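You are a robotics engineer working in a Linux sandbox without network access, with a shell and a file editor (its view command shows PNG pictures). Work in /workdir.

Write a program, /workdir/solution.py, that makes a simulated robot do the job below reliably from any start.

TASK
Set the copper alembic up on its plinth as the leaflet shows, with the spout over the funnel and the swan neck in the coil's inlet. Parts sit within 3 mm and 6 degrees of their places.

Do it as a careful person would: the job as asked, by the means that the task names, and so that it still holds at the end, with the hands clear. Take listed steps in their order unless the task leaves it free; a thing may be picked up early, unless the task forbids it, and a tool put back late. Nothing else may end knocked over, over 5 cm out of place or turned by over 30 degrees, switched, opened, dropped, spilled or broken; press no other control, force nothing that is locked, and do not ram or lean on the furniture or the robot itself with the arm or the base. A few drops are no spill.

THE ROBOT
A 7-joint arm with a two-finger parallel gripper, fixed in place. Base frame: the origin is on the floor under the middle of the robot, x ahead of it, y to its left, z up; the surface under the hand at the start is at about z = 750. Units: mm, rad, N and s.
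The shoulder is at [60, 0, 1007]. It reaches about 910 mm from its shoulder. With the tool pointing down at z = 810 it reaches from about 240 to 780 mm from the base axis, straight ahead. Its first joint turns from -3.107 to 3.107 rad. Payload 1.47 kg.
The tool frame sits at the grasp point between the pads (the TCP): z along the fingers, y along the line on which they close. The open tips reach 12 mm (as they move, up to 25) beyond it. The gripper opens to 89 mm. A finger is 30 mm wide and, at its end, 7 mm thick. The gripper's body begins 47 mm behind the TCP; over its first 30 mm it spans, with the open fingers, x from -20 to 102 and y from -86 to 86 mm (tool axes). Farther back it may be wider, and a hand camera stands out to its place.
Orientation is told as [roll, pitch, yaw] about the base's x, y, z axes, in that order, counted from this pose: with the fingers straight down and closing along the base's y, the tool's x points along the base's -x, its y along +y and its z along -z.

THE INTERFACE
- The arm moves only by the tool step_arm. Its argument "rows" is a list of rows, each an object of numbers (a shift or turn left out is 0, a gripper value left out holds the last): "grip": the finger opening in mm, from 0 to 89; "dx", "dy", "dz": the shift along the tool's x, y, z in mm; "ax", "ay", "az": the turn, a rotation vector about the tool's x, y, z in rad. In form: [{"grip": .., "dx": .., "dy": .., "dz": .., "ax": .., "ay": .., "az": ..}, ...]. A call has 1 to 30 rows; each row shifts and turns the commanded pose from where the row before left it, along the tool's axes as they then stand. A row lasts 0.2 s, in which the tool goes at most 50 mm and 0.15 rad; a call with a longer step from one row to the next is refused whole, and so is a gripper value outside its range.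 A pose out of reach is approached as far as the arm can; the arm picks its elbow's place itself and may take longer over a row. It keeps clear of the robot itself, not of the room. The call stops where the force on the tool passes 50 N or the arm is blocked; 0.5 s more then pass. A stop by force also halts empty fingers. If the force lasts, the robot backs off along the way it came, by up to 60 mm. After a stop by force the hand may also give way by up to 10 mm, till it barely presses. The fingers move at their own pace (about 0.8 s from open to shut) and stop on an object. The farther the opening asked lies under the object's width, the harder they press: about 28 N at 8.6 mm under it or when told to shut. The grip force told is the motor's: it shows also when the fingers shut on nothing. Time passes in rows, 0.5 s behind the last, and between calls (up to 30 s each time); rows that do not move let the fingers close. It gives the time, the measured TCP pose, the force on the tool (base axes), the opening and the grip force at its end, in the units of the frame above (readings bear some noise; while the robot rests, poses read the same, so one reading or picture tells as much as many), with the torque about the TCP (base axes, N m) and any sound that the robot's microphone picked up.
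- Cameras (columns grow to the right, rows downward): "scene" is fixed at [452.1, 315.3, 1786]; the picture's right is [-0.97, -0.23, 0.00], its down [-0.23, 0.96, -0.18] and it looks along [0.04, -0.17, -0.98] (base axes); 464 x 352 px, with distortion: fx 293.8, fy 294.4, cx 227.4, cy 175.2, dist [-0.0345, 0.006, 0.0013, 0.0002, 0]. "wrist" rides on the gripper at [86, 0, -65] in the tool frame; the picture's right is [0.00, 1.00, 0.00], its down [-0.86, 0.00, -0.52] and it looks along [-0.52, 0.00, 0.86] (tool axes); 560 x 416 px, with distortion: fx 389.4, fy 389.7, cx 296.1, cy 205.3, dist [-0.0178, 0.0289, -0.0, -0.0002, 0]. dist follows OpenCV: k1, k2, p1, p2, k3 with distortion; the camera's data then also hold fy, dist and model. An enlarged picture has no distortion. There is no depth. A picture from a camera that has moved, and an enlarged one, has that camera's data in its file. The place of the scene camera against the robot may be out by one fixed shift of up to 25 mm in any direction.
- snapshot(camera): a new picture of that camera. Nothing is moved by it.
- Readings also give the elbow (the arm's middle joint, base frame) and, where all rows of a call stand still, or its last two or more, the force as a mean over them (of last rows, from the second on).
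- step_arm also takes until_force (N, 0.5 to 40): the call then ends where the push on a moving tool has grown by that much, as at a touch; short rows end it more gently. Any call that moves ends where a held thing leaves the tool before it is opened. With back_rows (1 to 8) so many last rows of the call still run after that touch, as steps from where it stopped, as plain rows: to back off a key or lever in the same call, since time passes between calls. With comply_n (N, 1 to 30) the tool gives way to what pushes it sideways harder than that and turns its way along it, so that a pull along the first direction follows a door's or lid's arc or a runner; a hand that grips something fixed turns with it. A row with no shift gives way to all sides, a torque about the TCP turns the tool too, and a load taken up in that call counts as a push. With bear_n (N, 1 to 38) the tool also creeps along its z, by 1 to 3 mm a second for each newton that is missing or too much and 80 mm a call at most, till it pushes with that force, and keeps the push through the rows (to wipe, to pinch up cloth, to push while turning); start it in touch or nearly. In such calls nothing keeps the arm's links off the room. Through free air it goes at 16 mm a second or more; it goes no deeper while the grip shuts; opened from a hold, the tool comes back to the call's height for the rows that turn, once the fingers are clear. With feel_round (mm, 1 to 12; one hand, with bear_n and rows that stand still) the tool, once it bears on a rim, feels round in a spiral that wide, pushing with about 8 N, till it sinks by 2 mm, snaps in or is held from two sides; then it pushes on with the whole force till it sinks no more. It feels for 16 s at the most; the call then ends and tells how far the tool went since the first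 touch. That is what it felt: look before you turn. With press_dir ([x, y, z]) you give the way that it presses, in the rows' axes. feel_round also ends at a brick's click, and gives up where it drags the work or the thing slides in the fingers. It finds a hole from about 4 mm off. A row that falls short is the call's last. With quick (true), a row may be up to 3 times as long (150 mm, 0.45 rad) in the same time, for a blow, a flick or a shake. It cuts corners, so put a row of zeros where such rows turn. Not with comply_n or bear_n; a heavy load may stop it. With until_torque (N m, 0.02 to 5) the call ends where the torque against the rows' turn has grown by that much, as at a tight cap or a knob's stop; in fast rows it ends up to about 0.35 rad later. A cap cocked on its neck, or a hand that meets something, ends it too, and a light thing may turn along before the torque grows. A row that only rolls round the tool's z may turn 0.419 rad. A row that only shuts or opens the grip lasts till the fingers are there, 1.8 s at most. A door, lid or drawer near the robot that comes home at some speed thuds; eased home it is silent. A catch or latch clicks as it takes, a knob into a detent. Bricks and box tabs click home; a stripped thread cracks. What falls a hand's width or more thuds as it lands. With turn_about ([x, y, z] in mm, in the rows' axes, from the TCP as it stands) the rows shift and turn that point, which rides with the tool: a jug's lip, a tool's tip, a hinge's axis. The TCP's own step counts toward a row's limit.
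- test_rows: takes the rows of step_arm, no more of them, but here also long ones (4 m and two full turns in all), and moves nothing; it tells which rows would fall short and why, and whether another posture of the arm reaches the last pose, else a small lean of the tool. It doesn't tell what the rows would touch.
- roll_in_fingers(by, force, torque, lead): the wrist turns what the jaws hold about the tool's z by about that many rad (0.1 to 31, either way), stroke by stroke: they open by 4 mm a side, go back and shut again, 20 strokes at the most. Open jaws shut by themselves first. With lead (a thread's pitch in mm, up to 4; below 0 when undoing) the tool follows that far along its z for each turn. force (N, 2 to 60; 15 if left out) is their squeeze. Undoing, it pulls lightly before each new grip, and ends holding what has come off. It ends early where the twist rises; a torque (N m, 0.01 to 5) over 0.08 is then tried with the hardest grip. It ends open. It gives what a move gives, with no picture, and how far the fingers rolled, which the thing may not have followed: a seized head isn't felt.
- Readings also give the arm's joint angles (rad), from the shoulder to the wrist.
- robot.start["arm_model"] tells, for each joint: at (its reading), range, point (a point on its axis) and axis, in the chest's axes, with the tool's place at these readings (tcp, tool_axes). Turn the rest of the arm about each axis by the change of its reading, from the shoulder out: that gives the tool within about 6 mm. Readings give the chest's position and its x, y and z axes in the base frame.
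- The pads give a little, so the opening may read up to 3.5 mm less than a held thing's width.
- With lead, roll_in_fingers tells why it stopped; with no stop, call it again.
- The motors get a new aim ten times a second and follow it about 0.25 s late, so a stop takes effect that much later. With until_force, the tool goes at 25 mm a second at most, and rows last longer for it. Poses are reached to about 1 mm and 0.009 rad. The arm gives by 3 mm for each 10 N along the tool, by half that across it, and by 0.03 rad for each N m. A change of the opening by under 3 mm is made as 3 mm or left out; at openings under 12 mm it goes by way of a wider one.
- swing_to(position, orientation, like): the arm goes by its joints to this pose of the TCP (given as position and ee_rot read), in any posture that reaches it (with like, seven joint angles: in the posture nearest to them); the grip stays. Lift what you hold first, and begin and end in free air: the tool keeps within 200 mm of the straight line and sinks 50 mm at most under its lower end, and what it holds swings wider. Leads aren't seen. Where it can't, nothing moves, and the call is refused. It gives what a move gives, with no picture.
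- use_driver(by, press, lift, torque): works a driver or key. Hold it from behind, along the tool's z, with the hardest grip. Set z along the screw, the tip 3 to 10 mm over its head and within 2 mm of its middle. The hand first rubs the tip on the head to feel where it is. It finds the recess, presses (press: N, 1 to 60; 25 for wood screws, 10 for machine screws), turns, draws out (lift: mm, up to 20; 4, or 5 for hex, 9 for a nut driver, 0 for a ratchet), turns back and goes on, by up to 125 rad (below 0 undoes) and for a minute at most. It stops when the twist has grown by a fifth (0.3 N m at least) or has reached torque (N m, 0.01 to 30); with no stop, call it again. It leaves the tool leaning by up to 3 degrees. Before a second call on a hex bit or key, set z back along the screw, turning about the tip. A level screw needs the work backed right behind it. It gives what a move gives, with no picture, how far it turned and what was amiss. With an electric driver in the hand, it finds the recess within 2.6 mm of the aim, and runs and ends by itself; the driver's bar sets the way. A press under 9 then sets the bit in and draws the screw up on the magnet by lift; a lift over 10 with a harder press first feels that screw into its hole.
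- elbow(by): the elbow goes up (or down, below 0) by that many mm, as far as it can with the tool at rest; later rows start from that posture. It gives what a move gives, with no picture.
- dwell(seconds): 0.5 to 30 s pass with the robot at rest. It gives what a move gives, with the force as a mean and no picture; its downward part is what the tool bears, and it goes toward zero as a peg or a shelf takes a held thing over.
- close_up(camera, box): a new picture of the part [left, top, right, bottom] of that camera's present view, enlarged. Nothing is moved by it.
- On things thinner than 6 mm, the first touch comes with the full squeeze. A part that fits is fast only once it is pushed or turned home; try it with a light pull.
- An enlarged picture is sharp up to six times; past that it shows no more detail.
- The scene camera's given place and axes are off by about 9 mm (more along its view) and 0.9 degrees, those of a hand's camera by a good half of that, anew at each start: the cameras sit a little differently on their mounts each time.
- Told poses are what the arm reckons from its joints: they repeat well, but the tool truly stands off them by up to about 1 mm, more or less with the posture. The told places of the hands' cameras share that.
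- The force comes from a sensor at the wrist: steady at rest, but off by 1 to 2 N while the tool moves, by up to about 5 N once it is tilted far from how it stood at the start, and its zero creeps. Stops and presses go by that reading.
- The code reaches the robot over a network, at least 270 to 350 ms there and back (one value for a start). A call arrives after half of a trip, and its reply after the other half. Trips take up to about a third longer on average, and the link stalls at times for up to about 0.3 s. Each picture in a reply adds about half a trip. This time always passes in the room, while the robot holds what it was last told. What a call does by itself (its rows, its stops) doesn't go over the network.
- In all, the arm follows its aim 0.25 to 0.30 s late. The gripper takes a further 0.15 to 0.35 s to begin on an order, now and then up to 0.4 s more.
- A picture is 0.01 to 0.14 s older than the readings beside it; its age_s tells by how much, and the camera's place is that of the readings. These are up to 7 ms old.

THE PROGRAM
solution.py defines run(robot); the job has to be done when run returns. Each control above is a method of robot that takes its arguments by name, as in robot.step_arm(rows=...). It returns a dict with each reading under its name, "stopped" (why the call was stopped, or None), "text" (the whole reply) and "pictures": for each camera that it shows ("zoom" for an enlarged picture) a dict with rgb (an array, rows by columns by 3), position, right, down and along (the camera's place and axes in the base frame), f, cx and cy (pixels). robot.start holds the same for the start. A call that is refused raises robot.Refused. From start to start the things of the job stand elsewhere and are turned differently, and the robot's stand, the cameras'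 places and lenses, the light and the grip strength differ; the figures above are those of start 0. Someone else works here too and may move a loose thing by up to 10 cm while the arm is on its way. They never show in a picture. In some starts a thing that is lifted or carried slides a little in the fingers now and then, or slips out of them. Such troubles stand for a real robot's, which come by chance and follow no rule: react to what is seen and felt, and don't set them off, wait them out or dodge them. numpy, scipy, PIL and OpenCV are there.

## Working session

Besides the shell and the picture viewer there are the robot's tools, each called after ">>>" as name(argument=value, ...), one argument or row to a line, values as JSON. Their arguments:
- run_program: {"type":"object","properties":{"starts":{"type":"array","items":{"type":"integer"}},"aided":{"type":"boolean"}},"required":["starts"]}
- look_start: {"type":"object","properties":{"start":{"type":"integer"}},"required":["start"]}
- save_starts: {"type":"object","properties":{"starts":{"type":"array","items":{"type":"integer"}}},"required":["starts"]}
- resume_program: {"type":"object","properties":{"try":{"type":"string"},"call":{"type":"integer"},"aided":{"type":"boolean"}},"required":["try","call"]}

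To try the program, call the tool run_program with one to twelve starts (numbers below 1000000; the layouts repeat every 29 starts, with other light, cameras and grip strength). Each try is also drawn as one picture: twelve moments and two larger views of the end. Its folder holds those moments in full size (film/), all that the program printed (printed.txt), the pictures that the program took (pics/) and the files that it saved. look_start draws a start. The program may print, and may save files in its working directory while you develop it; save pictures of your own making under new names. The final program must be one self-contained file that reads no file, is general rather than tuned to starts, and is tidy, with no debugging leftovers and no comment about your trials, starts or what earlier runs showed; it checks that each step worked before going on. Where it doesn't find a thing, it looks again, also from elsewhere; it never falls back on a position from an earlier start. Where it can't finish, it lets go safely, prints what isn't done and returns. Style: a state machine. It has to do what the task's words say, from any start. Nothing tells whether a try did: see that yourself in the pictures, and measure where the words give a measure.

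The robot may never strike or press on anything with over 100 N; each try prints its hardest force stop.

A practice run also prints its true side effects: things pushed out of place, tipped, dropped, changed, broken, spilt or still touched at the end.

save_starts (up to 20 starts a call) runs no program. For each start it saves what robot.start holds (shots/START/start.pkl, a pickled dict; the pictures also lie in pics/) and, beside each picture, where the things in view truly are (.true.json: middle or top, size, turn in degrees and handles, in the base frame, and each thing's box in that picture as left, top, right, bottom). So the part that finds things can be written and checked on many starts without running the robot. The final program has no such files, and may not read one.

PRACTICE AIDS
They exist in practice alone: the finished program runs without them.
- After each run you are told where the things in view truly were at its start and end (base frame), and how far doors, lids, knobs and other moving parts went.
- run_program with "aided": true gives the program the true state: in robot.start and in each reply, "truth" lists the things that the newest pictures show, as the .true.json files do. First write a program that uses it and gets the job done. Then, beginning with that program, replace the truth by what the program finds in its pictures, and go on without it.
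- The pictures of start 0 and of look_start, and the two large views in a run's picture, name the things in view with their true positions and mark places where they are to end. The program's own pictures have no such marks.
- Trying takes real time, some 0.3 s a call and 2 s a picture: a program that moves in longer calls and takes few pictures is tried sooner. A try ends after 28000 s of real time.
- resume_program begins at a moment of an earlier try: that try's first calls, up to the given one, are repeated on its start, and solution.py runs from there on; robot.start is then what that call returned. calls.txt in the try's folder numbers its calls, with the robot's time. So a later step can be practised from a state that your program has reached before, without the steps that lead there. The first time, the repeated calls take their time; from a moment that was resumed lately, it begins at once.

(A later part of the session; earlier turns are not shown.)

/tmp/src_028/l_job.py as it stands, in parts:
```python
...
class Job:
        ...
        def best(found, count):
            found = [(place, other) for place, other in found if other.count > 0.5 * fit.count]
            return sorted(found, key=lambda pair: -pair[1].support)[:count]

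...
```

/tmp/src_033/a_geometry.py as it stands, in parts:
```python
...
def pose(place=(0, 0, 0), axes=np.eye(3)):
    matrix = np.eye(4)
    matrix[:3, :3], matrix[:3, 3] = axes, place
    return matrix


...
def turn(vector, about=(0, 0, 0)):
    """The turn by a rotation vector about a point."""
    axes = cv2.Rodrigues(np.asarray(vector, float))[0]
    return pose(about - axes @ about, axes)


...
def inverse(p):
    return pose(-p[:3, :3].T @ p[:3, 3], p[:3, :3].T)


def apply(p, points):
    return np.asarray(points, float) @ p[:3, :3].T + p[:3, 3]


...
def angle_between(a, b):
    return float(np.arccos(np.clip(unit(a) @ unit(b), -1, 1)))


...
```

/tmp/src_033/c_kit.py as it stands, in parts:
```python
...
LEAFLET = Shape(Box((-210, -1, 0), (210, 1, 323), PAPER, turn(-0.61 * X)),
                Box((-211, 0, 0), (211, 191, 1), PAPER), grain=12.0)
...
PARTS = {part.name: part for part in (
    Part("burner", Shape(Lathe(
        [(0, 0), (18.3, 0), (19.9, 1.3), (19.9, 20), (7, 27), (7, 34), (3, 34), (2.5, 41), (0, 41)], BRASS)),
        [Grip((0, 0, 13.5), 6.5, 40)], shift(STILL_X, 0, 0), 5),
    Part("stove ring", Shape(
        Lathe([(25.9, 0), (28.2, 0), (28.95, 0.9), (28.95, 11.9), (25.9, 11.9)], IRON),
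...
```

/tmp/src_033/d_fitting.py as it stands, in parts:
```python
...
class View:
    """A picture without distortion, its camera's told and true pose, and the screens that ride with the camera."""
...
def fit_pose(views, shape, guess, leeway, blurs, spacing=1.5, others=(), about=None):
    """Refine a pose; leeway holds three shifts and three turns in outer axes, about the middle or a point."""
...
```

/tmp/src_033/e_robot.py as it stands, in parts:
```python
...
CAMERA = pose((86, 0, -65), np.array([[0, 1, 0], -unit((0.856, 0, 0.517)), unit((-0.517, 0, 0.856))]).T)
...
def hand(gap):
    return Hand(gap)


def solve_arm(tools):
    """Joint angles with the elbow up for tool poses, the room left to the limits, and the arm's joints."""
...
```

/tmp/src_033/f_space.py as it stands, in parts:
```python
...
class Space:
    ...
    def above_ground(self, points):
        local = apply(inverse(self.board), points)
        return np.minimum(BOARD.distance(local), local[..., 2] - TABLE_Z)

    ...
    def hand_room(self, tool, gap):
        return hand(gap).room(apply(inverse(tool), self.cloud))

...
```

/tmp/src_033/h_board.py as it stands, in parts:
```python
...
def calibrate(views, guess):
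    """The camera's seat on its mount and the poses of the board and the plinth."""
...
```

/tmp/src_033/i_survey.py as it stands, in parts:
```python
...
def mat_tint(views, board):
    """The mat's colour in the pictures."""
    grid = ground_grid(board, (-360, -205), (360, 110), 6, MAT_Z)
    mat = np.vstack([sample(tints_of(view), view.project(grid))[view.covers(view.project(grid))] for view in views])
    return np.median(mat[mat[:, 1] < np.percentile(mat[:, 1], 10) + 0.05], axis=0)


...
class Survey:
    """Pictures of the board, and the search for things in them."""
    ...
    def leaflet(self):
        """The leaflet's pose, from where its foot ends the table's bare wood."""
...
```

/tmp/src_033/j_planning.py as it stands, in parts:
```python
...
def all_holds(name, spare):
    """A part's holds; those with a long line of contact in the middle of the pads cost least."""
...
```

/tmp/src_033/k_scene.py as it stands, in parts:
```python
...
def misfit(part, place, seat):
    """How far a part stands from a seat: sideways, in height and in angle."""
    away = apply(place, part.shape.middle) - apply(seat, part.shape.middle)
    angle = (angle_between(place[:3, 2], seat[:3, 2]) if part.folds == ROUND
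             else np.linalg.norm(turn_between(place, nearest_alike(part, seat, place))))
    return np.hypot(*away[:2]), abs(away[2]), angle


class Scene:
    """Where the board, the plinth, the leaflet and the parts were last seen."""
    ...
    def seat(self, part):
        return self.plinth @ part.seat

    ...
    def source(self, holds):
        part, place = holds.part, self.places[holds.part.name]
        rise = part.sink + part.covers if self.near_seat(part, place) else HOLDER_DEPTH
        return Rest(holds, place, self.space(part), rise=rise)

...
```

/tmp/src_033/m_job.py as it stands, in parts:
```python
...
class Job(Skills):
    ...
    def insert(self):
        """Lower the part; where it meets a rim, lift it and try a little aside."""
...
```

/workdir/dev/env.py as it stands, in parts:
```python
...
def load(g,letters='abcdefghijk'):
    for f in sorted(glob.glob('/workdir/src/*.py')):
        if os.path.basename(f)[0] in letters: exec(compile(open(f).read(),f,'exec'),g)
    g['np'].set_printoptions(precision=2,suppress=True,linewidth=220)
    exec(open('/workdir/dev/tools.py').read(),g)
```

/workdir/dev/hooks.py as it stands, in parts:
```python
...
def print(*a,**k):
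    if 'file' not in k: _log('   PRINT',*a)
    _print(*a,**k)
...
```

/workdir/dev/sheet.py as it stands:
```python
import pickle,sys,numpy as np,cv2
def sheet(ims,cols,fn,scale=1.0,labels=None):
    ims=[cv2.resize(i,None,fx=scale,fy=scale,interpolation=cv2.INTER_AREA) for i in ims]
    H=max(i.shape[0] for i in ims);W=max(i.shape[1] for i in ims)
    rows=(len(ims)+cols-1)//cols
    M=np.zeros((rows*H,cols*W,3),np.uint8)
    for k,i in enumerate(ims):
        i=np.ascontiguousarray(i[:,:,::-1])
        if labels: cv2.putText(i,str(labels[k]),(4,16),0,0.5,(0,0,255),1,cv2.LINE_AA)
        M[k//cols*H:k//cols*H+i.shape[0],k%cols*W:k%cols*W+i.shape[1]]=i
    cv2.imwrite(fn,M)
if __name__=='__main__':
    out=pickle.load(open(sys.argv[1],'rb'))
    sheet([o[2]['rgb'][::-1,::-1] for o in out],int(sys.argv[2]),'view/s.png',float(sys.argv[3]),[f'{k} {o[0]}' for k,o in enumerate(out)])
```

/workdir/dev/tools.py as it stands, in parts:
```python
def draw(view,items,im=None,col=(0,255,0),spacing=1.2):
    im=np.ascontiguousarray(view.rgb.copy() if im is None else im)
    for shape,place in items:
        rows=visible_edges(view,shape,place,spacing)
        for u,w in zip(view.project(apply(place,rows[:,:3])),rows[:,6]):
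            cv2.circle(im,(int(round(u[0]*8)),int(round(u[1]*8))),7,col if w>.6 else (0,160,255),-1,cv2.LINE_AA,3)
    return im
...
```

```bash
cd /workdir && cat dev/hooks.py dev/env.py dev/build.py; ls runs/035_start1104 | head; tail -75 runs/035_start1104/calls.txt | cut -c1-200
```

```text
# ---- development hooks (never part of the final program)
import time as _time, pickle as _pickle, os as _os, traceback as _tb, sys as _sys
np.set_printoptions(precision=2, suppress=True, linewidth=220)
_LOG=open('log.txt','w'); _T0=_time.process_time(); _N=[0]; _JOB=[None]; _VIEWS=[]; _FITS=[]
def _log(*a):
    j=_JOB[0]; t=j.arm.reading['time_s'] if j else 0
    _LOG.write(f"{t:6.1f} #{_N[0]} "+' '.join(map(str,a))+'\n');_LOG.flush()
def _name(shape):
    for n,p in PARTS.items():
        if p.shape is shape: return n
    return {id(PLINTH):'plinth',id(HOLDERS):'holders',id(LEAFLET):'leaflet'}.get(id(shape),'?')
_look=Arm.look
def _look2(self):
    v=_look(self); v.number=len(_VIEWS); _VIEWS.append((cv2.imencode('.jpg',v.rgb,[cv2.IMWRITE_JPEG_QUALITY,97])[1],v.f,v.centre,v.told)); return v
_NAMES={'spirit burner':'burner','copper boiler':'boiler','copper column':'column','petal sieve':'sieve','onion helmet':'helmet','cooler pedestal':'pedestal','receiver phial':'phial','phial funnel':'funnel','cooling bucket':'bucket','cooling coil':'coil','swan neck pipe':'swan neck','dial thermometer':'thermometer'}
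_TRUE={}
def _truth(r):
    t=r.get('truth') or []
    if isinstance(t,dict): t=[x for v in t.values() for x in v]
    j=_JOB[0]
    for x in t:
        n=_NAMES.get(x['name'],x['name']);c=np.array(x.get('centre') or x.get('top'),float)
        mine=j and j.part and j.part.name==n and j.grasped is not None
        if n in _TRUE and not mine and not _TRUE[n][3] and (np.linalg.norm(c-_TRUE[n][0])>2.5 or abs((x.get('tilt') or 0)-_TRUE[n][2])>4):
            _log(f"   MOVED {n} {_TRUE[n][0]} y{_TRUE[n][1]} t{_TRUE[n][2]} -> {c} y{x.get('yaw')} t{x.get('tilt')} (last seen {_TRUE[n][4]:.0f}) tcp{np.array(j.arm.reading['position'])}")
        _TRUE[n]=(c,x.get('yaw'),x.get('tilt') or 0,mine,j.arm.reading['time_s'] if j else 0)
class _Spy:
    def __init__(s,robot): s.r=robot; s.n=0; _truth(robot.start)
    def __getattr__(s,k):
        f=getattr(s.r,k)
        if k in('start','Refused'): return f
        def call(**a):
            r=f(**a); s.n+=1; _N[0]=s.n
            if k=='snapshot': _truth(r)
            for w in ('thud','click','crack','sound'):
                if w in r['text']: _log('   SOUND',r['text'][max(0,r['text'].index(w)-60):][:160].replace('\n',' | ')); break
            return r
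        return call
def _terr(n,pl):
    if n not in _TRUE or pl is None: return ''
    c,y,t=_TRUE[n][:3]
    return f"truth{c} y{y} t{t} err{apply(pl,PARTS[n].shape.middle)-c} myyaw{np.degrees(np.arctan2(pl[1,0],pl[0,0])):.0f} mytilt{np.degrees(angle_between(pl[:3,2],Z)):.0f}"
_print=print
def print(*a,**k):
    if 'file' not in k: _log('   PRINT',*a)
    _print(*a,**k)
_tc=tick_contrast
def tick_contrast(v,d):
    r=_tc(v,d);_log(f"   ticks v{v.number} {1000*r:.1f} cos {facing(d,v.pose[:3,3]):.2f}");return r
_find=Survey.find
def _find2(self,parts,st,m):
    r=_find(self,parts,st,m);_log('   found',[v.number for v in self.views],[(s.part.name,round(float(s.score),2),'?'*s.doubtful) for s in r] if len(parts)>1 else [(s.part.name,round(float(s.score),2),s.middle,_terr(s.part.name,s.place)) for s in r]);return r
Survey.find=_find2
Arm.look=_look2
_fit=fit_pose
def fit_pose(views,shape,guess,leeway,blurs,spacing=1.5,others=(),about=None):
    place,fit=_fit(views,shape,guess,leeway,blurs,spacing,others,about)
    f=_sys._getframe(1); chain=[]
    while f and len(chain)<4: chain.append(f.f_code.co_name); f=f.f_back
    if not {'judge','<lambda>','spot_plinth'}&set(chain) and spacing!=3.0:
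        k=len(_FITS)
        _FITS.append(dict(chain=chain,name=_name(shape),guess=guess,place=place,leeway=leeway,blurs=blurs,about=about,support=fit.support,
            views=[(v.number,v.pose,[(_name(s) if isinstance(s,Shape) else float(2*s.blocks[0,0,1]),p) for s,p in v.screens]) for v in views],others=[(_name(s),p) for s,p in others]))
        _log(f"   fit{k} {[c for c in chain if c not in('refit','fitted','<listcomp>')][0]:16s}{_name(shape):11s} v{[v.number for v in views]} sup {fit.support:.2f} n {fit.length:4.0f} d{fit.values[:3]} r{np.degrees(fit.values[3:])}")
    return place,fit
_feel=Arm.feel
def _feel2(self,tool,force,stride=1.0):
    f0=np.array(self.reading['ft_force']);t0=np.array(self.reading['torque'])
    r=_feel(self,tool,force,stride)
    _log(f"   feel touched={r} left{tool_of(self.reading)[:3,3]-tool[:3,3]} df{np.array(self.reading['ft_force'])-f0} {'' if not r or 'as much as was asked' in self.reading['stopped'] else self.reading['stopped']}")
    return r
Arm.feel=_feel2
_step=Arm.step
def _step2(self,poses,**o):
    r=_step(self,poses,**o)
    if not r and not o: _log('   STOP',self.reading['text'][:400])
    return r
Arm.step=_step2
_grip=Arm.grip
def _grip2(self,o):
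    before=self.opening;z=self.reading['position'][2];_grip(self,o)
    if o==0 or before==0: _log(f"   grip {o} gap {self.gap} force {self.reading['gripper_force']} f{np.array(self.reading['ft_force'])} dz {self.reading['position'][2]-z:.1f} q{np.array(self.reading['joint angles'])}")
Arm.grip=_grip2
_sw=Arm.swing
def _sw2(self,tool):
    t0=self.reading['time_s'];q0=np.array(self.reading['joint angles']);_sw(self,tool);q=np.array(self.reading['joint angles'])
    dq=q-solve_arm(tool)[0][0];e=self.aim[:3,3]-tool[:3,3]
    if _VERBOSE or np.abs(dq).max()>.15 or np.linalg.norm(e)>3 or self.reading['stopped']: _log(f"   swing {self.reading['time_s']-t0:.1f}s move {np.abs(q-q0).max():.2f} dq{dq} e{e} {self.reading['stopped']}")
Arm.swing=_sw2
_VERBOSE=False
_lal=Job.look_at_load; _INH=[None]
def _lal2(self,leeway,**k):
    try: return _lal(self,leeway,**k)
    finally:
        n=self.part.name
        if n in _TRUE and self.grasped is not None:
            c,y,t=_TRUE[n][:3];pl=self.arm.aim@self.grasped;loc=apply(inverse(self.arm.aim),c)
            e=apply(inverse(self.arm.aim),apply(pl,self.part.shape.middle))-loc;mt=np.degrees(angle_between(pl[:3,2],Z))
            if _INH[0] and _INH[0][0] is self.transfer.source and np.linalg.norm(loc-_INH[0][1])>2: _log(f"   SLID {n} in tool frame {loc-_INH[0][1]} down={-self.arm.aim[2,:3]} gap {self.arm.gap} truth{c} t{t}")
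            _INH[0]=(self.transfer.source,loc)
            if np.linalg.norm(e)>2.2 or abs(mt-t)>2: _log(f"   LOADERR {n} e(tool){e} tilt mine {mt:.1f} true {t}")
Job.look_at_load=_lal2
_fg=fit_group
def fit_group(views,things,about,others):
    m,fit=_fg(views,things,about,others);k=len(_FITS)
    _FITS.append(dict(chain=['group'],name=[_name(s) for s,_ in things],place=[m@p for _,p in things],guess=[p for _,p in things],about=about,support=fit.support,
            views=[(v.number,v.pose,[(_name(s) if isinstance(s,Shape) else float(2*s.blocks[0,0,1]),p) for s,p in v.screens]) for v in views],others=[(_name(s),p) for s,p in others]))
    _log(f"   fit{k} group {len(things)} v{[v.number for v in views]} sup {fit.support:.2f} n {fit.length:4.0f} d{fit.values[:2]} r{np.degrees(fit.values[2]):.2f}")
    return m,fit
_ce=Job.centre
def _ce2(self,place):
    a=self.arm.aim.copy();f0=np.array(self.arm.reading['ft_force']);n=_N[0];_ce(self,place)
    _log(f"   centre away{(self.scene.seat(self.part)-place)[:3,3]} moved{tool_of(self.arm.reading)[:3,3]-a[:3,3]} calls {_N[0]-n} df{np.array(self.arm.reading['ft_force'])-f0}")
Job.centre=_ce2
_so=Job.stands_out
def _so2(self,views,part,place):
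    r=_so(self,views,part,place);_log(f"   own {part.name} {r:.2f}");return r
Job.stands_out=_so2
def _wrap(name):
    fn=getattr(Job,name)
    def state(self,*a):
        _JOB[0]=self; name=='choose' or _log(name.upper(),self.part.name if self.part else '')
        try: r=fn(self,*a)
        except Exception as e:
            _log('   !!',repr(e),'' if isinstance(e,Setback) else _tb.format_exc()); raise
        t=self.transfer
        if r and r.__name__=='grasp':
            lean=lambda p:round(np.degrees(angle_between((p@t.hold)[:3,2],-Z)))
            _log(f"   plan cost {t.cost:.1f} w{t.width} lean {lean(t.source)}>{lean(t.target)} src{t.source[:3,3]} tilt {np.degrees(angle_between(t.source[:3,2],Z)):.0f} dst{t.target[:3,3]} tcp{t.hold[:3,3]}")
        if name=='inspect': _log('   seen',_terr(self.part.name,self.scene.places.get(self.part.name)))
        if name=='check':
            p=self.part;pl=self.scene.places.get(p.name)
            if pl is not None: _log(f"   placed off{apply(inverse(self.scene.seat(p)),pl[:3,3])} misfit{np.array(misfit(p,pl,self.scene.seat(p)))*(1,1,57.3)}",_terr(p.name,pl))
        if name=='survey':
            _log('   mount',self.arm.mount[:3,3],'plinth',self.scene.plinth[:3,3],'missing',[n for n in PARTS if n not in self.scene.places],self.awkward)
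        return r
    state.__name__=name; setattr(Job,name,state)
for _n in 'find_plinth survey search choose inspect grasp carry insert release check recover make_room review finish give_up'.split():
    if hasattr(Job,_n): _wrap(_n)
_run=run
def run(robot):
    try: _run(_Spy(robot))
    except Exception:
        _log(_tb.format_exc()); _print(_tb.format_exc()[-150:])
    j=_JOB[0]
    _pickle.dump(dict(views=_VIEWS,fits=_FITS,mount=j.arm.mount,
        scene=j.scene and (j.scene.board,j.scene.plinth,j.scene.leaflet,j.scene.places)),open('out.pkl','wb'))
    _log('END cpu',round(_time.process_time()-_T0),'rss',__import__('resource').getrusage(0).ru_maxrss//1024)
    if _TRUE and j.scene:
        pc,py=_TRUE['walnut plinth'][:2];P=pose((pc[0],pc[1],773))@turn(np.radians(py)*Z);out=[]
        for n,p in PARTS.items():
            c,y,t=_TRUE[n][:3];m=p.shape.middle*(0,0,1) if p.folds>1 or n in('coil','thermometer') else p.shape.middle
            d=np.linalg.norm(c-apply(P@p.seat,m));a=0 if p.folds==24 else (y-py+180/p.folds)%(360/p.folds)-180/p.folds
            out.append(f"{n[:4]} {d:.1f}"+(f"/{a:.0f}" if p.folds<24 else '')+(f" t{t}" if t>1 else ''))
        _log('FINAL',' '.join(out))
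import sys,glob,pickle,json,os,time
sys.path.insert(0,'/workdir/dev')
from sheet import sheet
def load(g,letters='abcdefghijk'):
    for f in sorted(glob.glob('/workdir/src/*.py')):
        if os.path.basename(f)[0] in letters: exec(compile(open(f).read(),f,'exec'),g)
    g['np'].set_printoptions(precision=2,suppress=True,linewidth=220)
    exec(open('/workdir/dev/tools.py').read(),g)
import sys,glob,os
letters=sys.argv[1];out='\n\n'.join(open(f).read() for f in sorted(glob.glob('/workdir/src/*.py')) if os.path.basename(f)[0] in letters)
for f in sys.argv[2:]: out+='\n\n'+open(f).read()
open('/workdir/solution.py','w').write(out)
calls.txt
film
film.png
pics
printed.txt
solution.py
474 909.9 s step_arm
475 910.2 s snapshot
476 915.6 s step_arm
477 916.0 s snapshot
478 918.8 s step_arm
479 919.1 s snapshot
480 922.0 s step_arm
481 923.1 s step_arm
482 924.1 s step_arm
483 925.4 s step_arm
484 928.5 s step_arm
485 931.5 s step_arm
486 934.4 s step_arm
487 937.8 s step_arm
488 940.5 s step_arm
489 943.2 s step_arm
490 945.5 s step_arm
491 945.9 s snapshot
492 947.8 s step_arm
493 950.3 s step_arm
494 950.6 s snapshot
495 952.7 s swing_to
496 955.0 s step_arm
497 955.3 s snapshot
498 958.8 s swing_to
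499 959.2 s snapshot
500 963.3 s swing_to
501 963.7 s snapshot
502 968.2 s swing_to
503 968.6 s snapshot
504 972.9 s swing_to
505 973.3 s snapshot
506 975.6 s step_arm
507 979.6 s swing_to
508 980.0 s snapshot
509 981.8 s step_arm
510 984.3 s step_arm
511 986.0 s step_arm
512 987.7 s step_arm
513 989.6 s dwell
514 992.3 s step_arm
515 993.4 s step_arm
516 995.8 s swing_to
517 997.9 s step_arm
518 998.2 s snapshot
519 1001.2 s swing_to
520 1001.5 s snapshot
521 1004.5 s swing_to
522 1004.8 s snapshot
523 1007.2 s swing_to
524 1007.5 s snapshot
525 1010.0 s swing_to
526 1010.3 s snapshot
527 1013.2 s swing_to
528 1013.5 s snapshot
529 1020.8 s swing_to
530 1021.1 s snapshot
531 1025.7 s swing_to
532 1026.0 s snapshot
533 1028.8 s swing_to
534 1029.2 s snapshot
535 1040.6 s swing_to
536 1040.9 s snapshot
537 1043.5 s swing_to
538 1043.9 s snapshot
539 1055.5 s swing_to
540 1055.9 s snapshot
541 1058.5 s swing_to
542 1058.9 s snapshot
543 1070.5 s swing_to
544 1070.8 s snapshot
545 1073.5 s swing_to
546 1073.8 s snapshot
547 1083.8 s step_arm
548 1085.3 s step_arm
```

```bash
cd /workdir && ls runs/035_start1104/pics | tail -40 | tr '\n' ' '; cat dev/tools.py | head -60; sed -n 1,50p src/h_board.py
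```

```text
549_wrist.json 549_wrist.png 551_wrist.json 551_wrist.png 553_wrist.json 553_wrist.png 555_wrist.json 555_wrist.png 559_wrist.json 559_wrist.png 569_wrist.json 569_wrist.png 571_wrist.json 571_wrist.png 573_wrist.json 573_wrist.png 575_wrist.json 575_wrist.png 577_wrist.json 577_wrist.png 579_wrist.json 579_wrist.png 581_wrist.json 581_wrist.png 583_wrist.json 583_wrist.png 585_wrist.json 585_wrist.png 588_wrist.json 588_wrist.png 590_wrist.json 590_wrist.png 592_wrist.json 592_wrist.png 594_wrist.json 594_wrist.png 596_wrist.json 596_wrist.png 598_wrist.json 598_wrist.png def draw(view,items,im=None,col=(0,255,0),spacing=1.2):
    im=np.ascontiguousarray(view.rgb.copy() if im is None else im)
    for shape,place in items:
        rows=visible_edges(view,shape,place,spacing)
        for u,w in zip(view.project(apply(place,rows[:,:3])),rows[:,6]):
            cv2.circle(im,(int(round(u[0]*8)),int(round(u[1]*8))),7,col if w>.6 else (0,160,255),-1,cv2.LINE_AA,3)
    return im
NAMES={'burner':'spirit burner','stove ring':'stove ring','boiler':'copper boiler','column':'copper column','sieve':'petal sieve','helmet':'onion helmet','pedestal':'cooler pedestal','phial':'receiver phial','funnel':'phial funnel','bucket':'cooling bucket','coil':'cooling coil','swan neck':'swan neck pipe','thermometer':'dial thermometer'}
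def mkview(rgb,f,centre,told,mount,gap=89):
    v=View(dict(f=f,cx=centre[0],cy=centre[1],rgb=rgb,position=told[:3,3],right=told[:3,0],down=told[:3,1],along=told[:3,2]));v.pose=v.told@mount
    v.screens=[(hand(gap),inverse(CAMERA@mount))]
    return v
def survey_data(start):
    d=sorted(glob.glob(f'/workdir/runs/01[0-2]_start{start}/out.pkl'))[-1]
    log,out=pickle.load(open(d,'rb'))
    if start in (M:=pickle.load(open('/workdir/dev/mounts.pkl','rb'))): out['mount'],out['board'],_=M[start]
    truth={}
    for l in log:
        for t in l[7] or []: truth[t['name']]=t
    views={tag:[mkview(*l[1:5],out['mount']) for l in log if l[0]==tag] for tag in ('top','cal','survey')}
    return views,out['board'],truth,log
STARTS=[116,117,118,119,120,122,123,128,130,131,134,135,141,142,143]
# ---------------------------------------------------------- finding the board

TABLE_HEIGHT = 750.0


def ground_grid(frame, low, high, cell, z):
    """The points of a level grid in a frame, as rows (y) by columns (x)."""
    xs, ys = np.meshgrid(np.arange(low[0], high[0], cell), np.arange(low[1], high[1], cell))
    return apply(frame, np.stack([xs, ys, np.full_like(xs, z)], -1))


def greenness(rgb):
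    """How green each pixel is, counted from the greenest stretch so that a colour cast does not matter."""
    logs = np.log(cv2.GaussianBlur(rgb, (0, 0), 1.0).astype(np.float32) + 6)
    green = logs[..., 1] - logs[..., 0]
    return np.clip(green - np.percentile(green, 95).astype(np.float32) + 0.2, -0.3, 0.3)


def spot_plinth(view):
    """The plinth's pose from one picture, as a dark slab on the green mat, or None."""
    cell, frame = 3.0, shift(*view.pose[:2, 3], TABLE_HEIGHT - TABLE_Z)
    green, best = greenness(view.rgb), (-np.inf, None)
    stamp = np.full((51, 111), 1 / (51 * 111 - 33 * 93), np.float32)
    stamp[9:-9, 9:-9] = -1 / (33 * 93)
    for angle in np.arange(0, np.pi, 0.06):
        grid = ground_grid(frame @ turn(angle * Z), (-650, -650), (650, 650), cell, 0)
        pixels = view.project(grid)
        score = cv2.filter2D(sample(green, pixels) * view.covers(pixels), -1, stamp)
        if score.max() > best[0]:
            best = score.max(), pose(grid.reshape(-1, 3)[score.argmax()]) @ turn(angle * Z)
    fits = [fit_pose([view], PLINTH, best[1] @ turn(flip * Z), (8, 8, 6, 0.01, 0.01, 0.04), (5, 3, 1.5, 1), 3.0)
            for flip in (0, np.pi)]
    place, fit = max(fits, key=lambda found: found[1].support)
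    return place if best[0] > 0.2 and fit.support > 0.4 else None


def calibrate(views, guess):
    """The camera's seat on its mount and the poses of the board and the plinth."""
    def solution(values):
        plinth = guess @ nudge(values[6:12])
        return nudge(values[:6]), plinth @ nudge([*values[12:14], 0, 0, 0, values[14]]), plinth

    def poses_of(values):
        mount, board, plinth = solution(values)
        return [(view.told @ mount, plinth if shape is PLINTH else board) for view, shape in pairs]

    pairs = list(itertools.product(views, (PLINTH, MAT_SHEET, HOLDERS)))
    leeway = (4, 4, 7, 0.01, 0.01, 0.01, 8, 8, 4, 0.002, 0.002, 0.02, 1, 1, 0.005)
    fit = fit_edges(pairs, poses_of, leeway, (7, 4, 2.5, 1.5, 0.8, 0.5, 0.4), 4.0)
    return *solution(fit.values), fit
```

```bash
cd /workdir && python - <<'EOF'
import glob
from PIL import Image
fs=sorted(glob.glob('runs/035_start1104/pics/*_wrist.png'),key=lambda f:int(f.split('/')[-1].split('_')[0]))
sel=[f for f in fs if int(f.split('/')[-1].split('_')[0])>=505]
print([f.split('/')[-1][:3] for f in fs[-20:]])
sel=fs[-14:-2]
W=Image.new('RGB',(560*4,416*3))
for i,f in enumerate(sel): W.paste(Image.open(f).convert('RGB'),(560*(i%4),416*(i//4)))
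W.resize((1792,998)).save('view/a.png')
EOF
```

```text
['549', '551', '553', '555', '559', '569', '571', '573', '575', '577', '579', '581', '583', '585', '588', '590', '592', '594', '596', '598']
```

View /workdir/view/a.png

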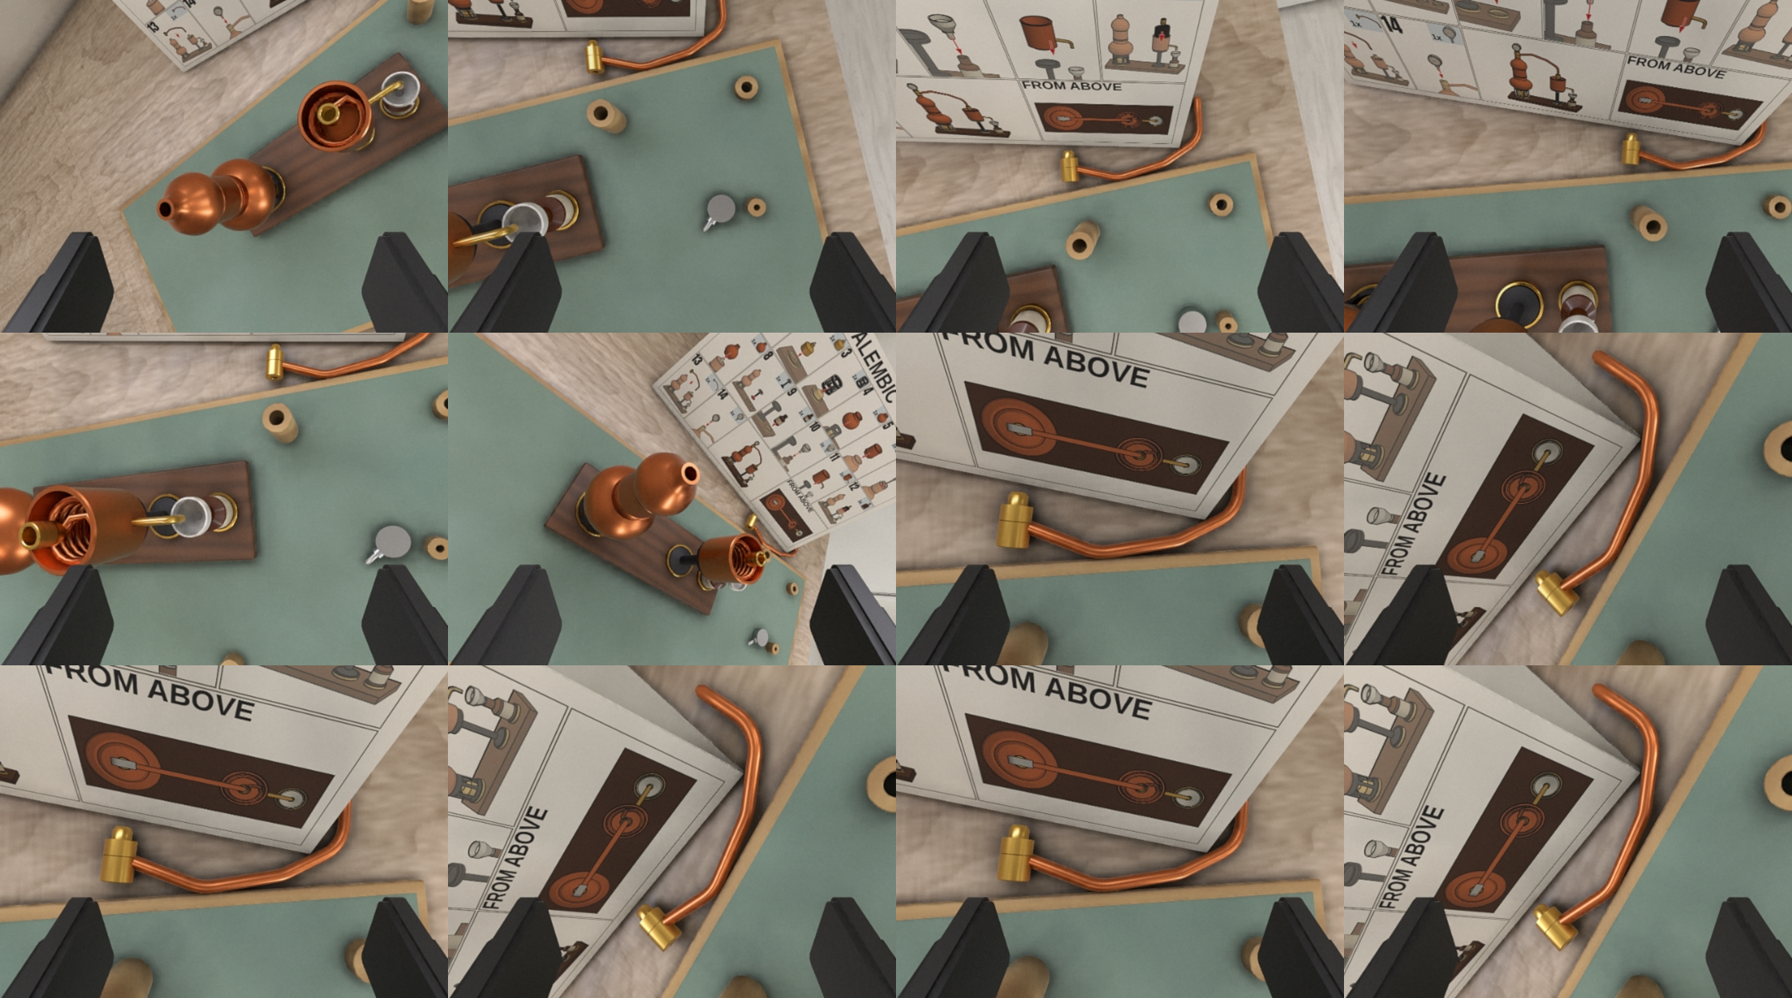

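```bash
cd /workdir && cat > dev/x30.py <<'EOF'
import sys; sys.path.insert(0,'/workdir/dev')
from env import *; load(globals(),'abcdefghijk')
import json,glob
from PIL import Image
def view(n):
    f=f'runs/035_start1104/pics/{n}_wrist.json'
    d=json.load(open(f));d['rgb']=np.array(Image.open(f[:-4]+'png').convert('RGB'));v=View(d)
    v.screens=[(hand(89),inverse(CAMERA))];return v
P=pose((753.5,50,773))@turn(-np.pi/2*Z)
fs=sorted(int(f.split('/')[-1].split('_')[0]) for f in glob.glob('runs/035_start1104/pics/*_wrist.json'))
early=[view('%03d'%n) for n in fs[1:15]]
mount,board,plinth,fit=calibrate(early,P);print(fit.support,mount[:3,3],board[:3,3],plinth[:3,3])
for v in early: v.pose=v.told@mount
wide=early[6:];mat=mat_tint(wide,board);leaf=Survey(wide,board,mat).leaflet();print('leaflet',apply(inverse(board),leaf[:3,3]))
vs=[view(n) for n in (594,592)]
for v in vs: v.pose=v.told@mount
part=PARTS['swan neck'];best=None
for yaw in (-98,-104,-92):
    g=turn(np.radians(yaw)*Z)@turn(np.pi/2*X);g=pose(np.array([912,-195,757])-apply(g,part.shape.middle))@g
    pl,f=fit_pose(vs,part.shape,g,(8,8,3,.1,.1,.1),(8,5,3,1.8,1,.6))
    print(yaw,f.support,apply(pl,part.shape.middle))
    if best is None or f.support>best[1]: best=pl,f.support
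pl=best[0]
Image.fromarray(np.hstack([draw(v,[(part.shape,pl),(LEAFLET,leaf)]) for v in vs])).save('view/a.png')
sc=Scene(board,plinth);sc.leaflet=leaf
for n,p in PARTS.items():
    if n not in('swan neck','thermometer'): sc.places[n]=sc.seat(p)
sc.places['swan neck']=pl
pickle.dump((board,plinth,leaf,sc.places),open('dev/s1104.pkl','wb'))
for g in part.grips:
    m=apply(pl,g.middle);print('grip',g.middle,m,'r',60+np.hypot(m[0]-60,m[1]))
m=apply(pl,(0,0,68));print('collar',m,60+np.hypot(m[0]-60,m[1]))
holds=all_holds('swan neck',True);r=sc.source(holds)
tools=pl@holds.tools
ok=tools[:,2,2]<0.1
room=np.full(len(tools),-9.);room[ok]=solve_arm(tools[ok])[1]
print('holds',len(tools),'arm reaches',(room>0.03).sum(),'finite first guess',np.isfinite(r.best).sum())
sp=r.space;res=[]
for k in np.flatnonzero(room>0):
    for slack in (4,):
        w=holds.widths[k]
        gr=sp.above_ground(apply(tools[k],np.r_[hand(w).corners[:8],hand(w+slack).corners])).min()
        if gr>-1: res.append((min(gr,sp.hand_room(tools[k],w+slack)),gr,k,np.degrees(angle_between(tools[k][:3,2],-Z)),room[k]))
res.sort(reverse=True);print(len(res));print(np.array(res[:10]))
EOF
timeout 500 python dev/x30.py; grep -l "swan neck is not where" runs/0[23]*/printed.txt
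```

```text
0.6695878832614119 [-1.19  1.05  4.25] [752.65  51.26 773.41] [752.5   51.37 773.41]
leaflet [ 87.08 191.9  -23.04]
-98 0.6751289452969383 [ 910.88 -193.12  756.55]
-104 0.6758313676002431 [ 910.88 -193.11  756.54]
-92 0.6746146216476033 [ 910.88 -193.12  756.56]
grip (75, 0, 73.85) [ 878.72 -196.28  756.69] r 901.9242037188978
grip (31, 0, 74.4) [ 884.27 -152.65  758.06] r 898.2861760726655
grip (116, 0, 58.6) [ 888.15 -238.97  755.23] r 921.9419787271946
grip (140, 0, 17) [ 926.03 -268.48  753.97] r 966.688373475644
collar [ 894.9  -122.85  758.95] 903.8890354961236
holds 100320 arm reaches 799 finite first guess 0
0
[]
runs/021_start209/printed.txt
runs/023_start210/printed.txt
runs/023_start213/printed.txt
runs/023_start230/printed.txt
runs/027_start1024/printed.txt
runs/028_start1022/printed.txt
runs/029_start1043/printed.txt
runs/035_start1104/printed.txt
```

View /workdir/view/a.png

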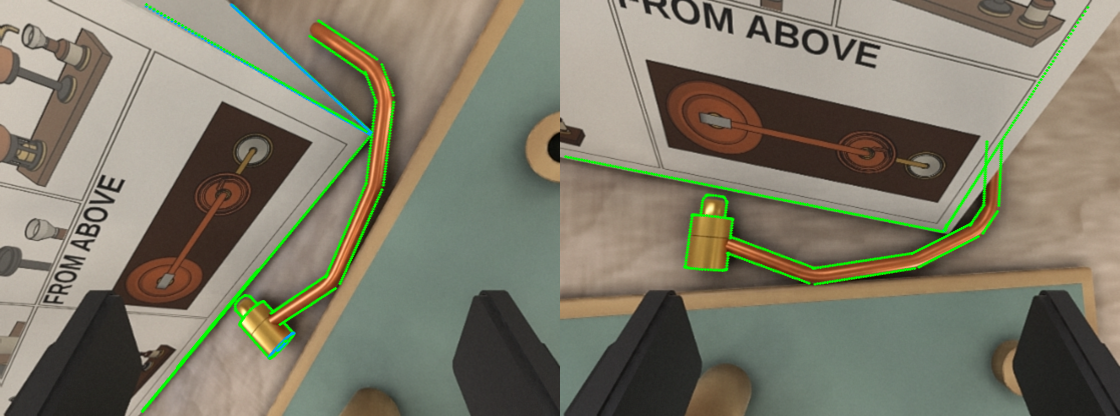

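```bash
cd /workdir && A="1095:654,-100,-90 1096:462,321,-45 1097:703,50,-90 1098:654,-50,-90 1099:603,100,-90 1100:391,391,-45 1101:654,0,-90 1102:653,100,-90 1103:554,0,-90 1104:753,50,-90 1105:604,0,-90 1106:704,0,-90"
timeout 500 python dev/t_hidden.py 035 $A && cp view/a.png view/b.png
python dev/t_burner.py 035 1096:462,321,-45 1097:703,50,-90 1099:603,100,-90 1100:391,391,-45 1106:704,0,-90
cat > dev/x31.py <<'EOF'
import sys; sys.path.insert(0,'/workdir/dev')
from env import *; load(globals(),'abcdefghijk')
import json,glob
from PIL import Image
def view(n):
    f=f'runs/035_start1103/pics/{n:03d}_wrist.json'
    d=json.load(open(f));d['rgb']=np.array(Image.open(f[:-4]+'png').convert('RGB'));v=View(d)
    v.screens=[(hand(89),inverse(CAMERA))];return v
P=pose((553.6,0,773))@turn(-np.pi/2*Z)
fs=sorted(int(f.split('/')[-1].split('_')[0]) for f in glob.glob('runs/035_start1103/pics/*_wrist.json'))
mount,board,plinth,fit=calibrate([view(n) for n in fs[1:15]],P)
vs=[view(n) for n in (444,446,448,450)]
for v in vs: v.pose=v.told@mount
p=PARTS['thermometer'];pl,f=fit_pose(vs,p.shape,plinth@p.seat,(3,3,3,.08,.08,.15),(3,1.8,1,.6))
print('thermometer support',f.support,'side mm, height mm, deg',np.array(misfit(p,pl,plinth@p.seat))*(1,1,57.3))
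EOF
python dev/x31.py
```

```text
thermometer support 0.6420226986721543 side mm, height mm, deg [0.88 0.23 2.69]
```

View /workdir/view/b.png

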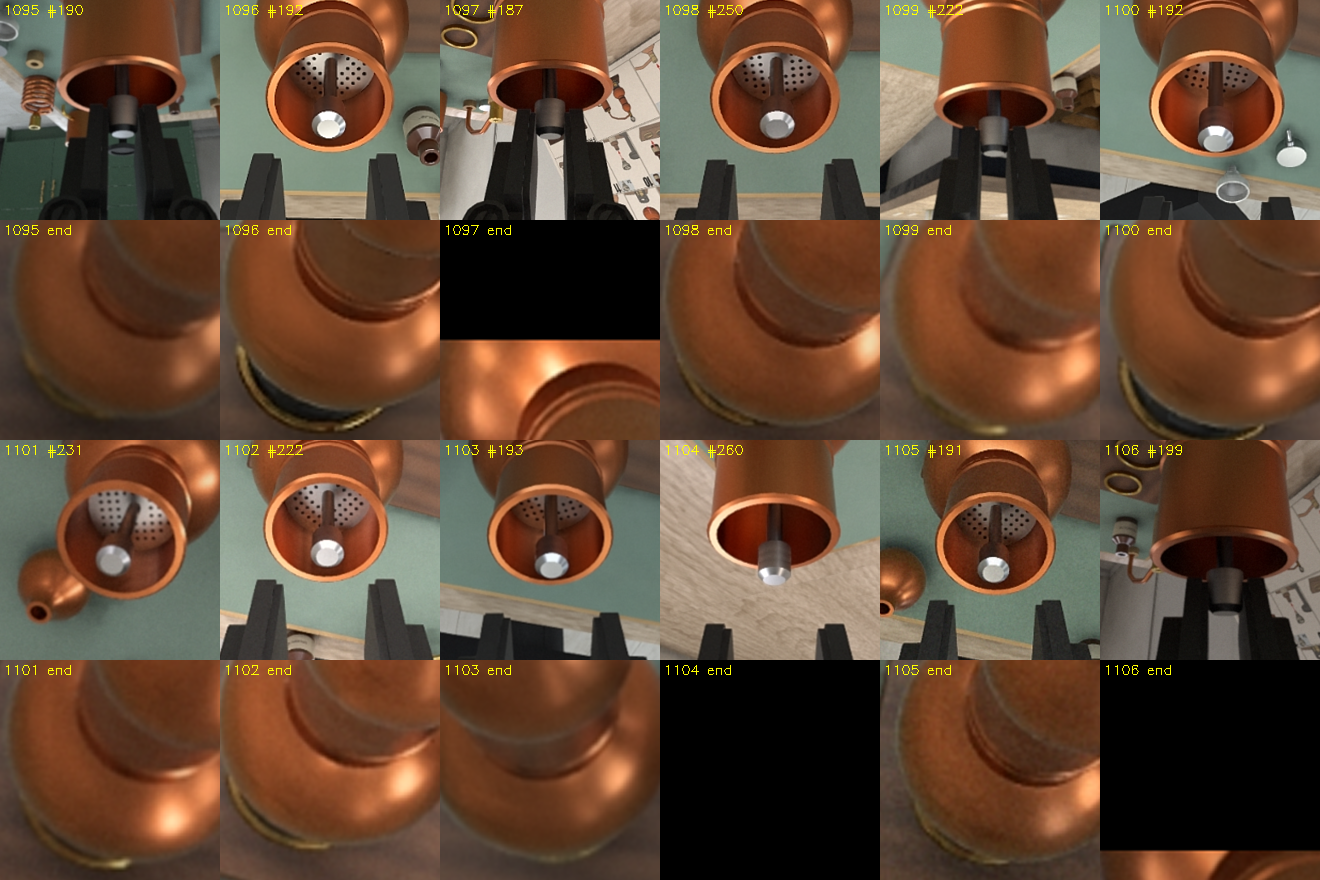

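View /workdir/view/a.png

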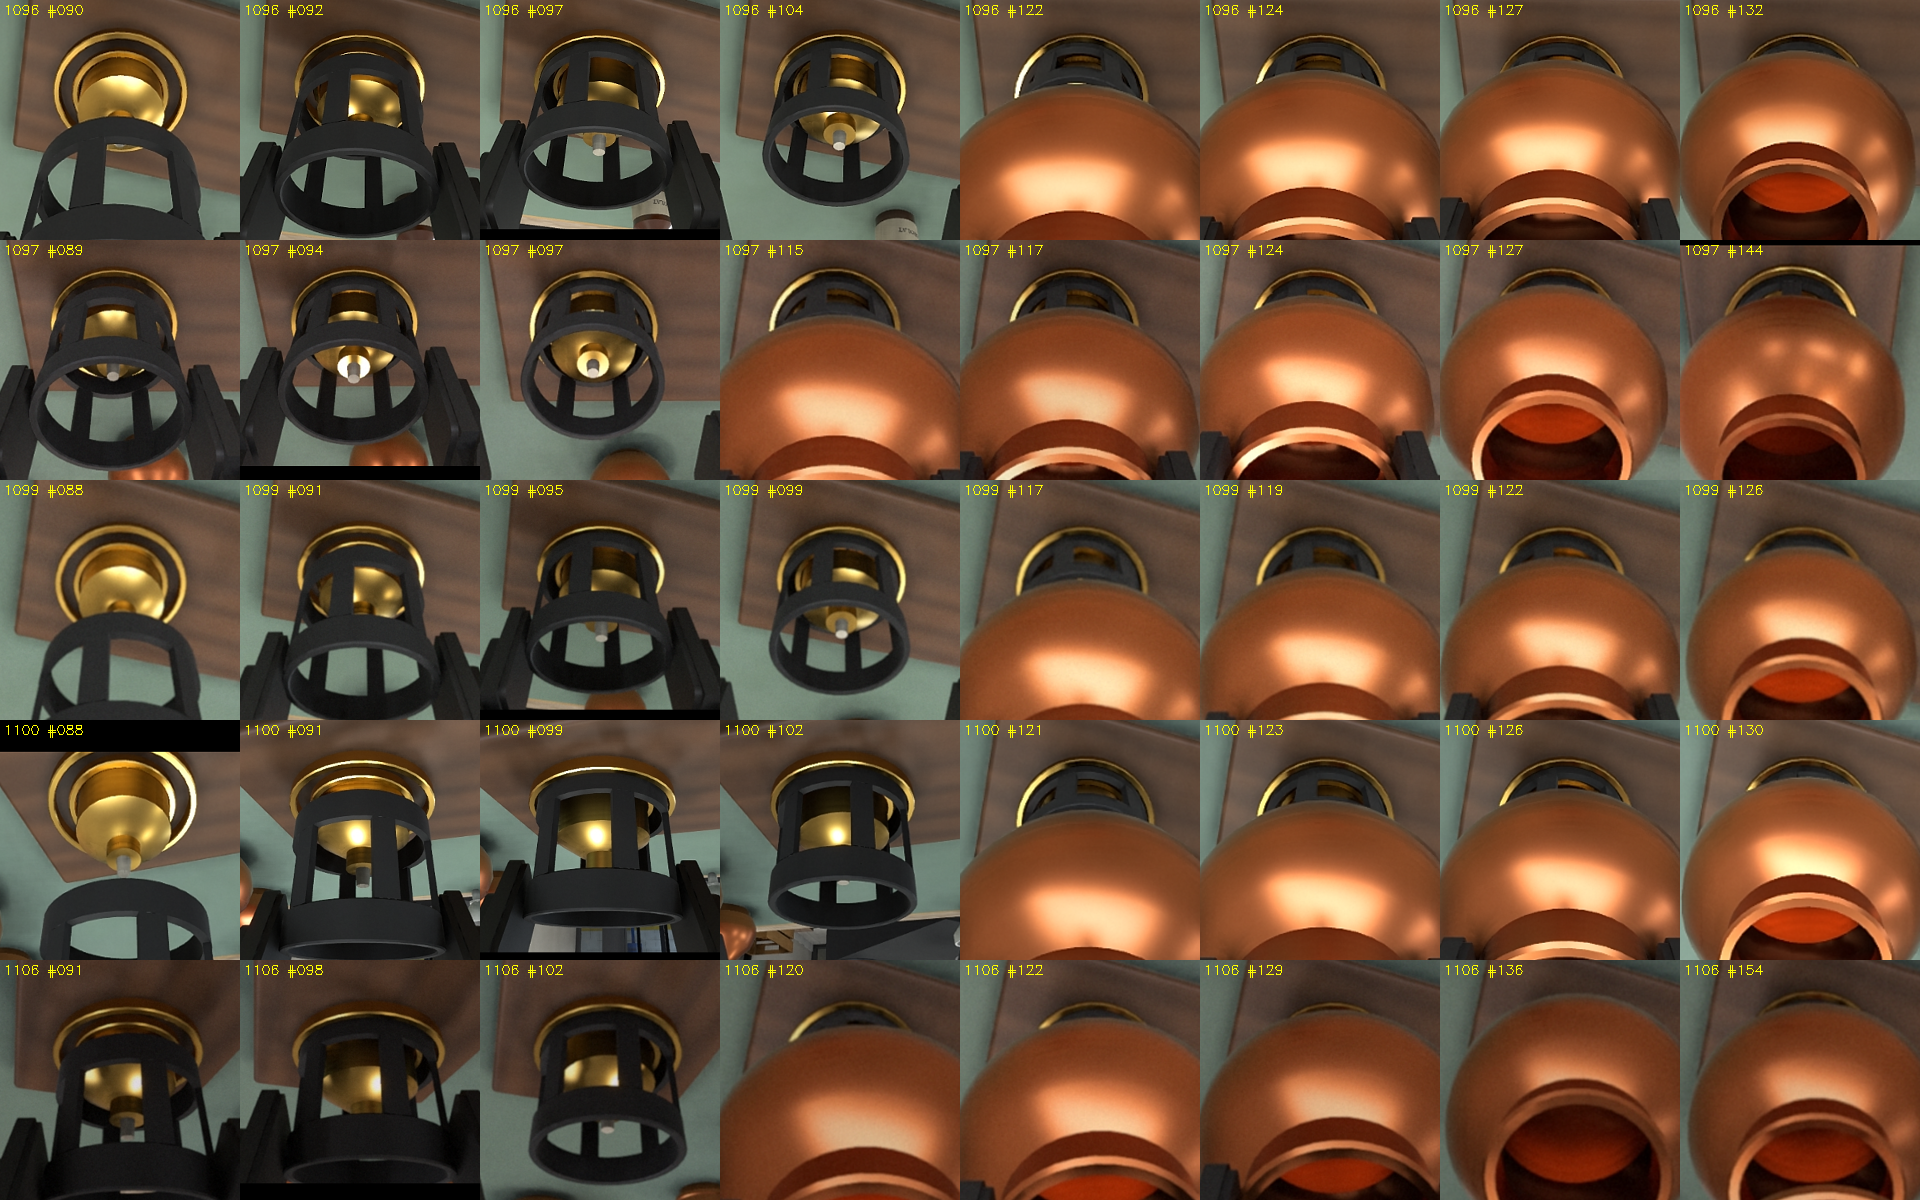

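```bash
cd /workdir && cmp solution.py runs/035_start1106/solution.py && cmp solution.py runs/034_start1083/solution.py && echo "same file as tried" && python -m py_compile solution.py && echo compiles; grep -nE "open\(|pickle|truth|np\.load|imread" solution.py; echo "slips: $(cat runs/03[45]_start*/printed.txt | grep -c 'left the tool') in $(grep -l 'left the tool' runs/03[45]_start*/printed.txt | wc -l) tries; missed grasps: $(cat runs/03[45]_start*/printed.txt | grep -c 'not in the fingers')"; rm -rf __pycache__
```

```text
same file as tried
compiles
slips: 21 in 11 tries; missed grasps: 2
```

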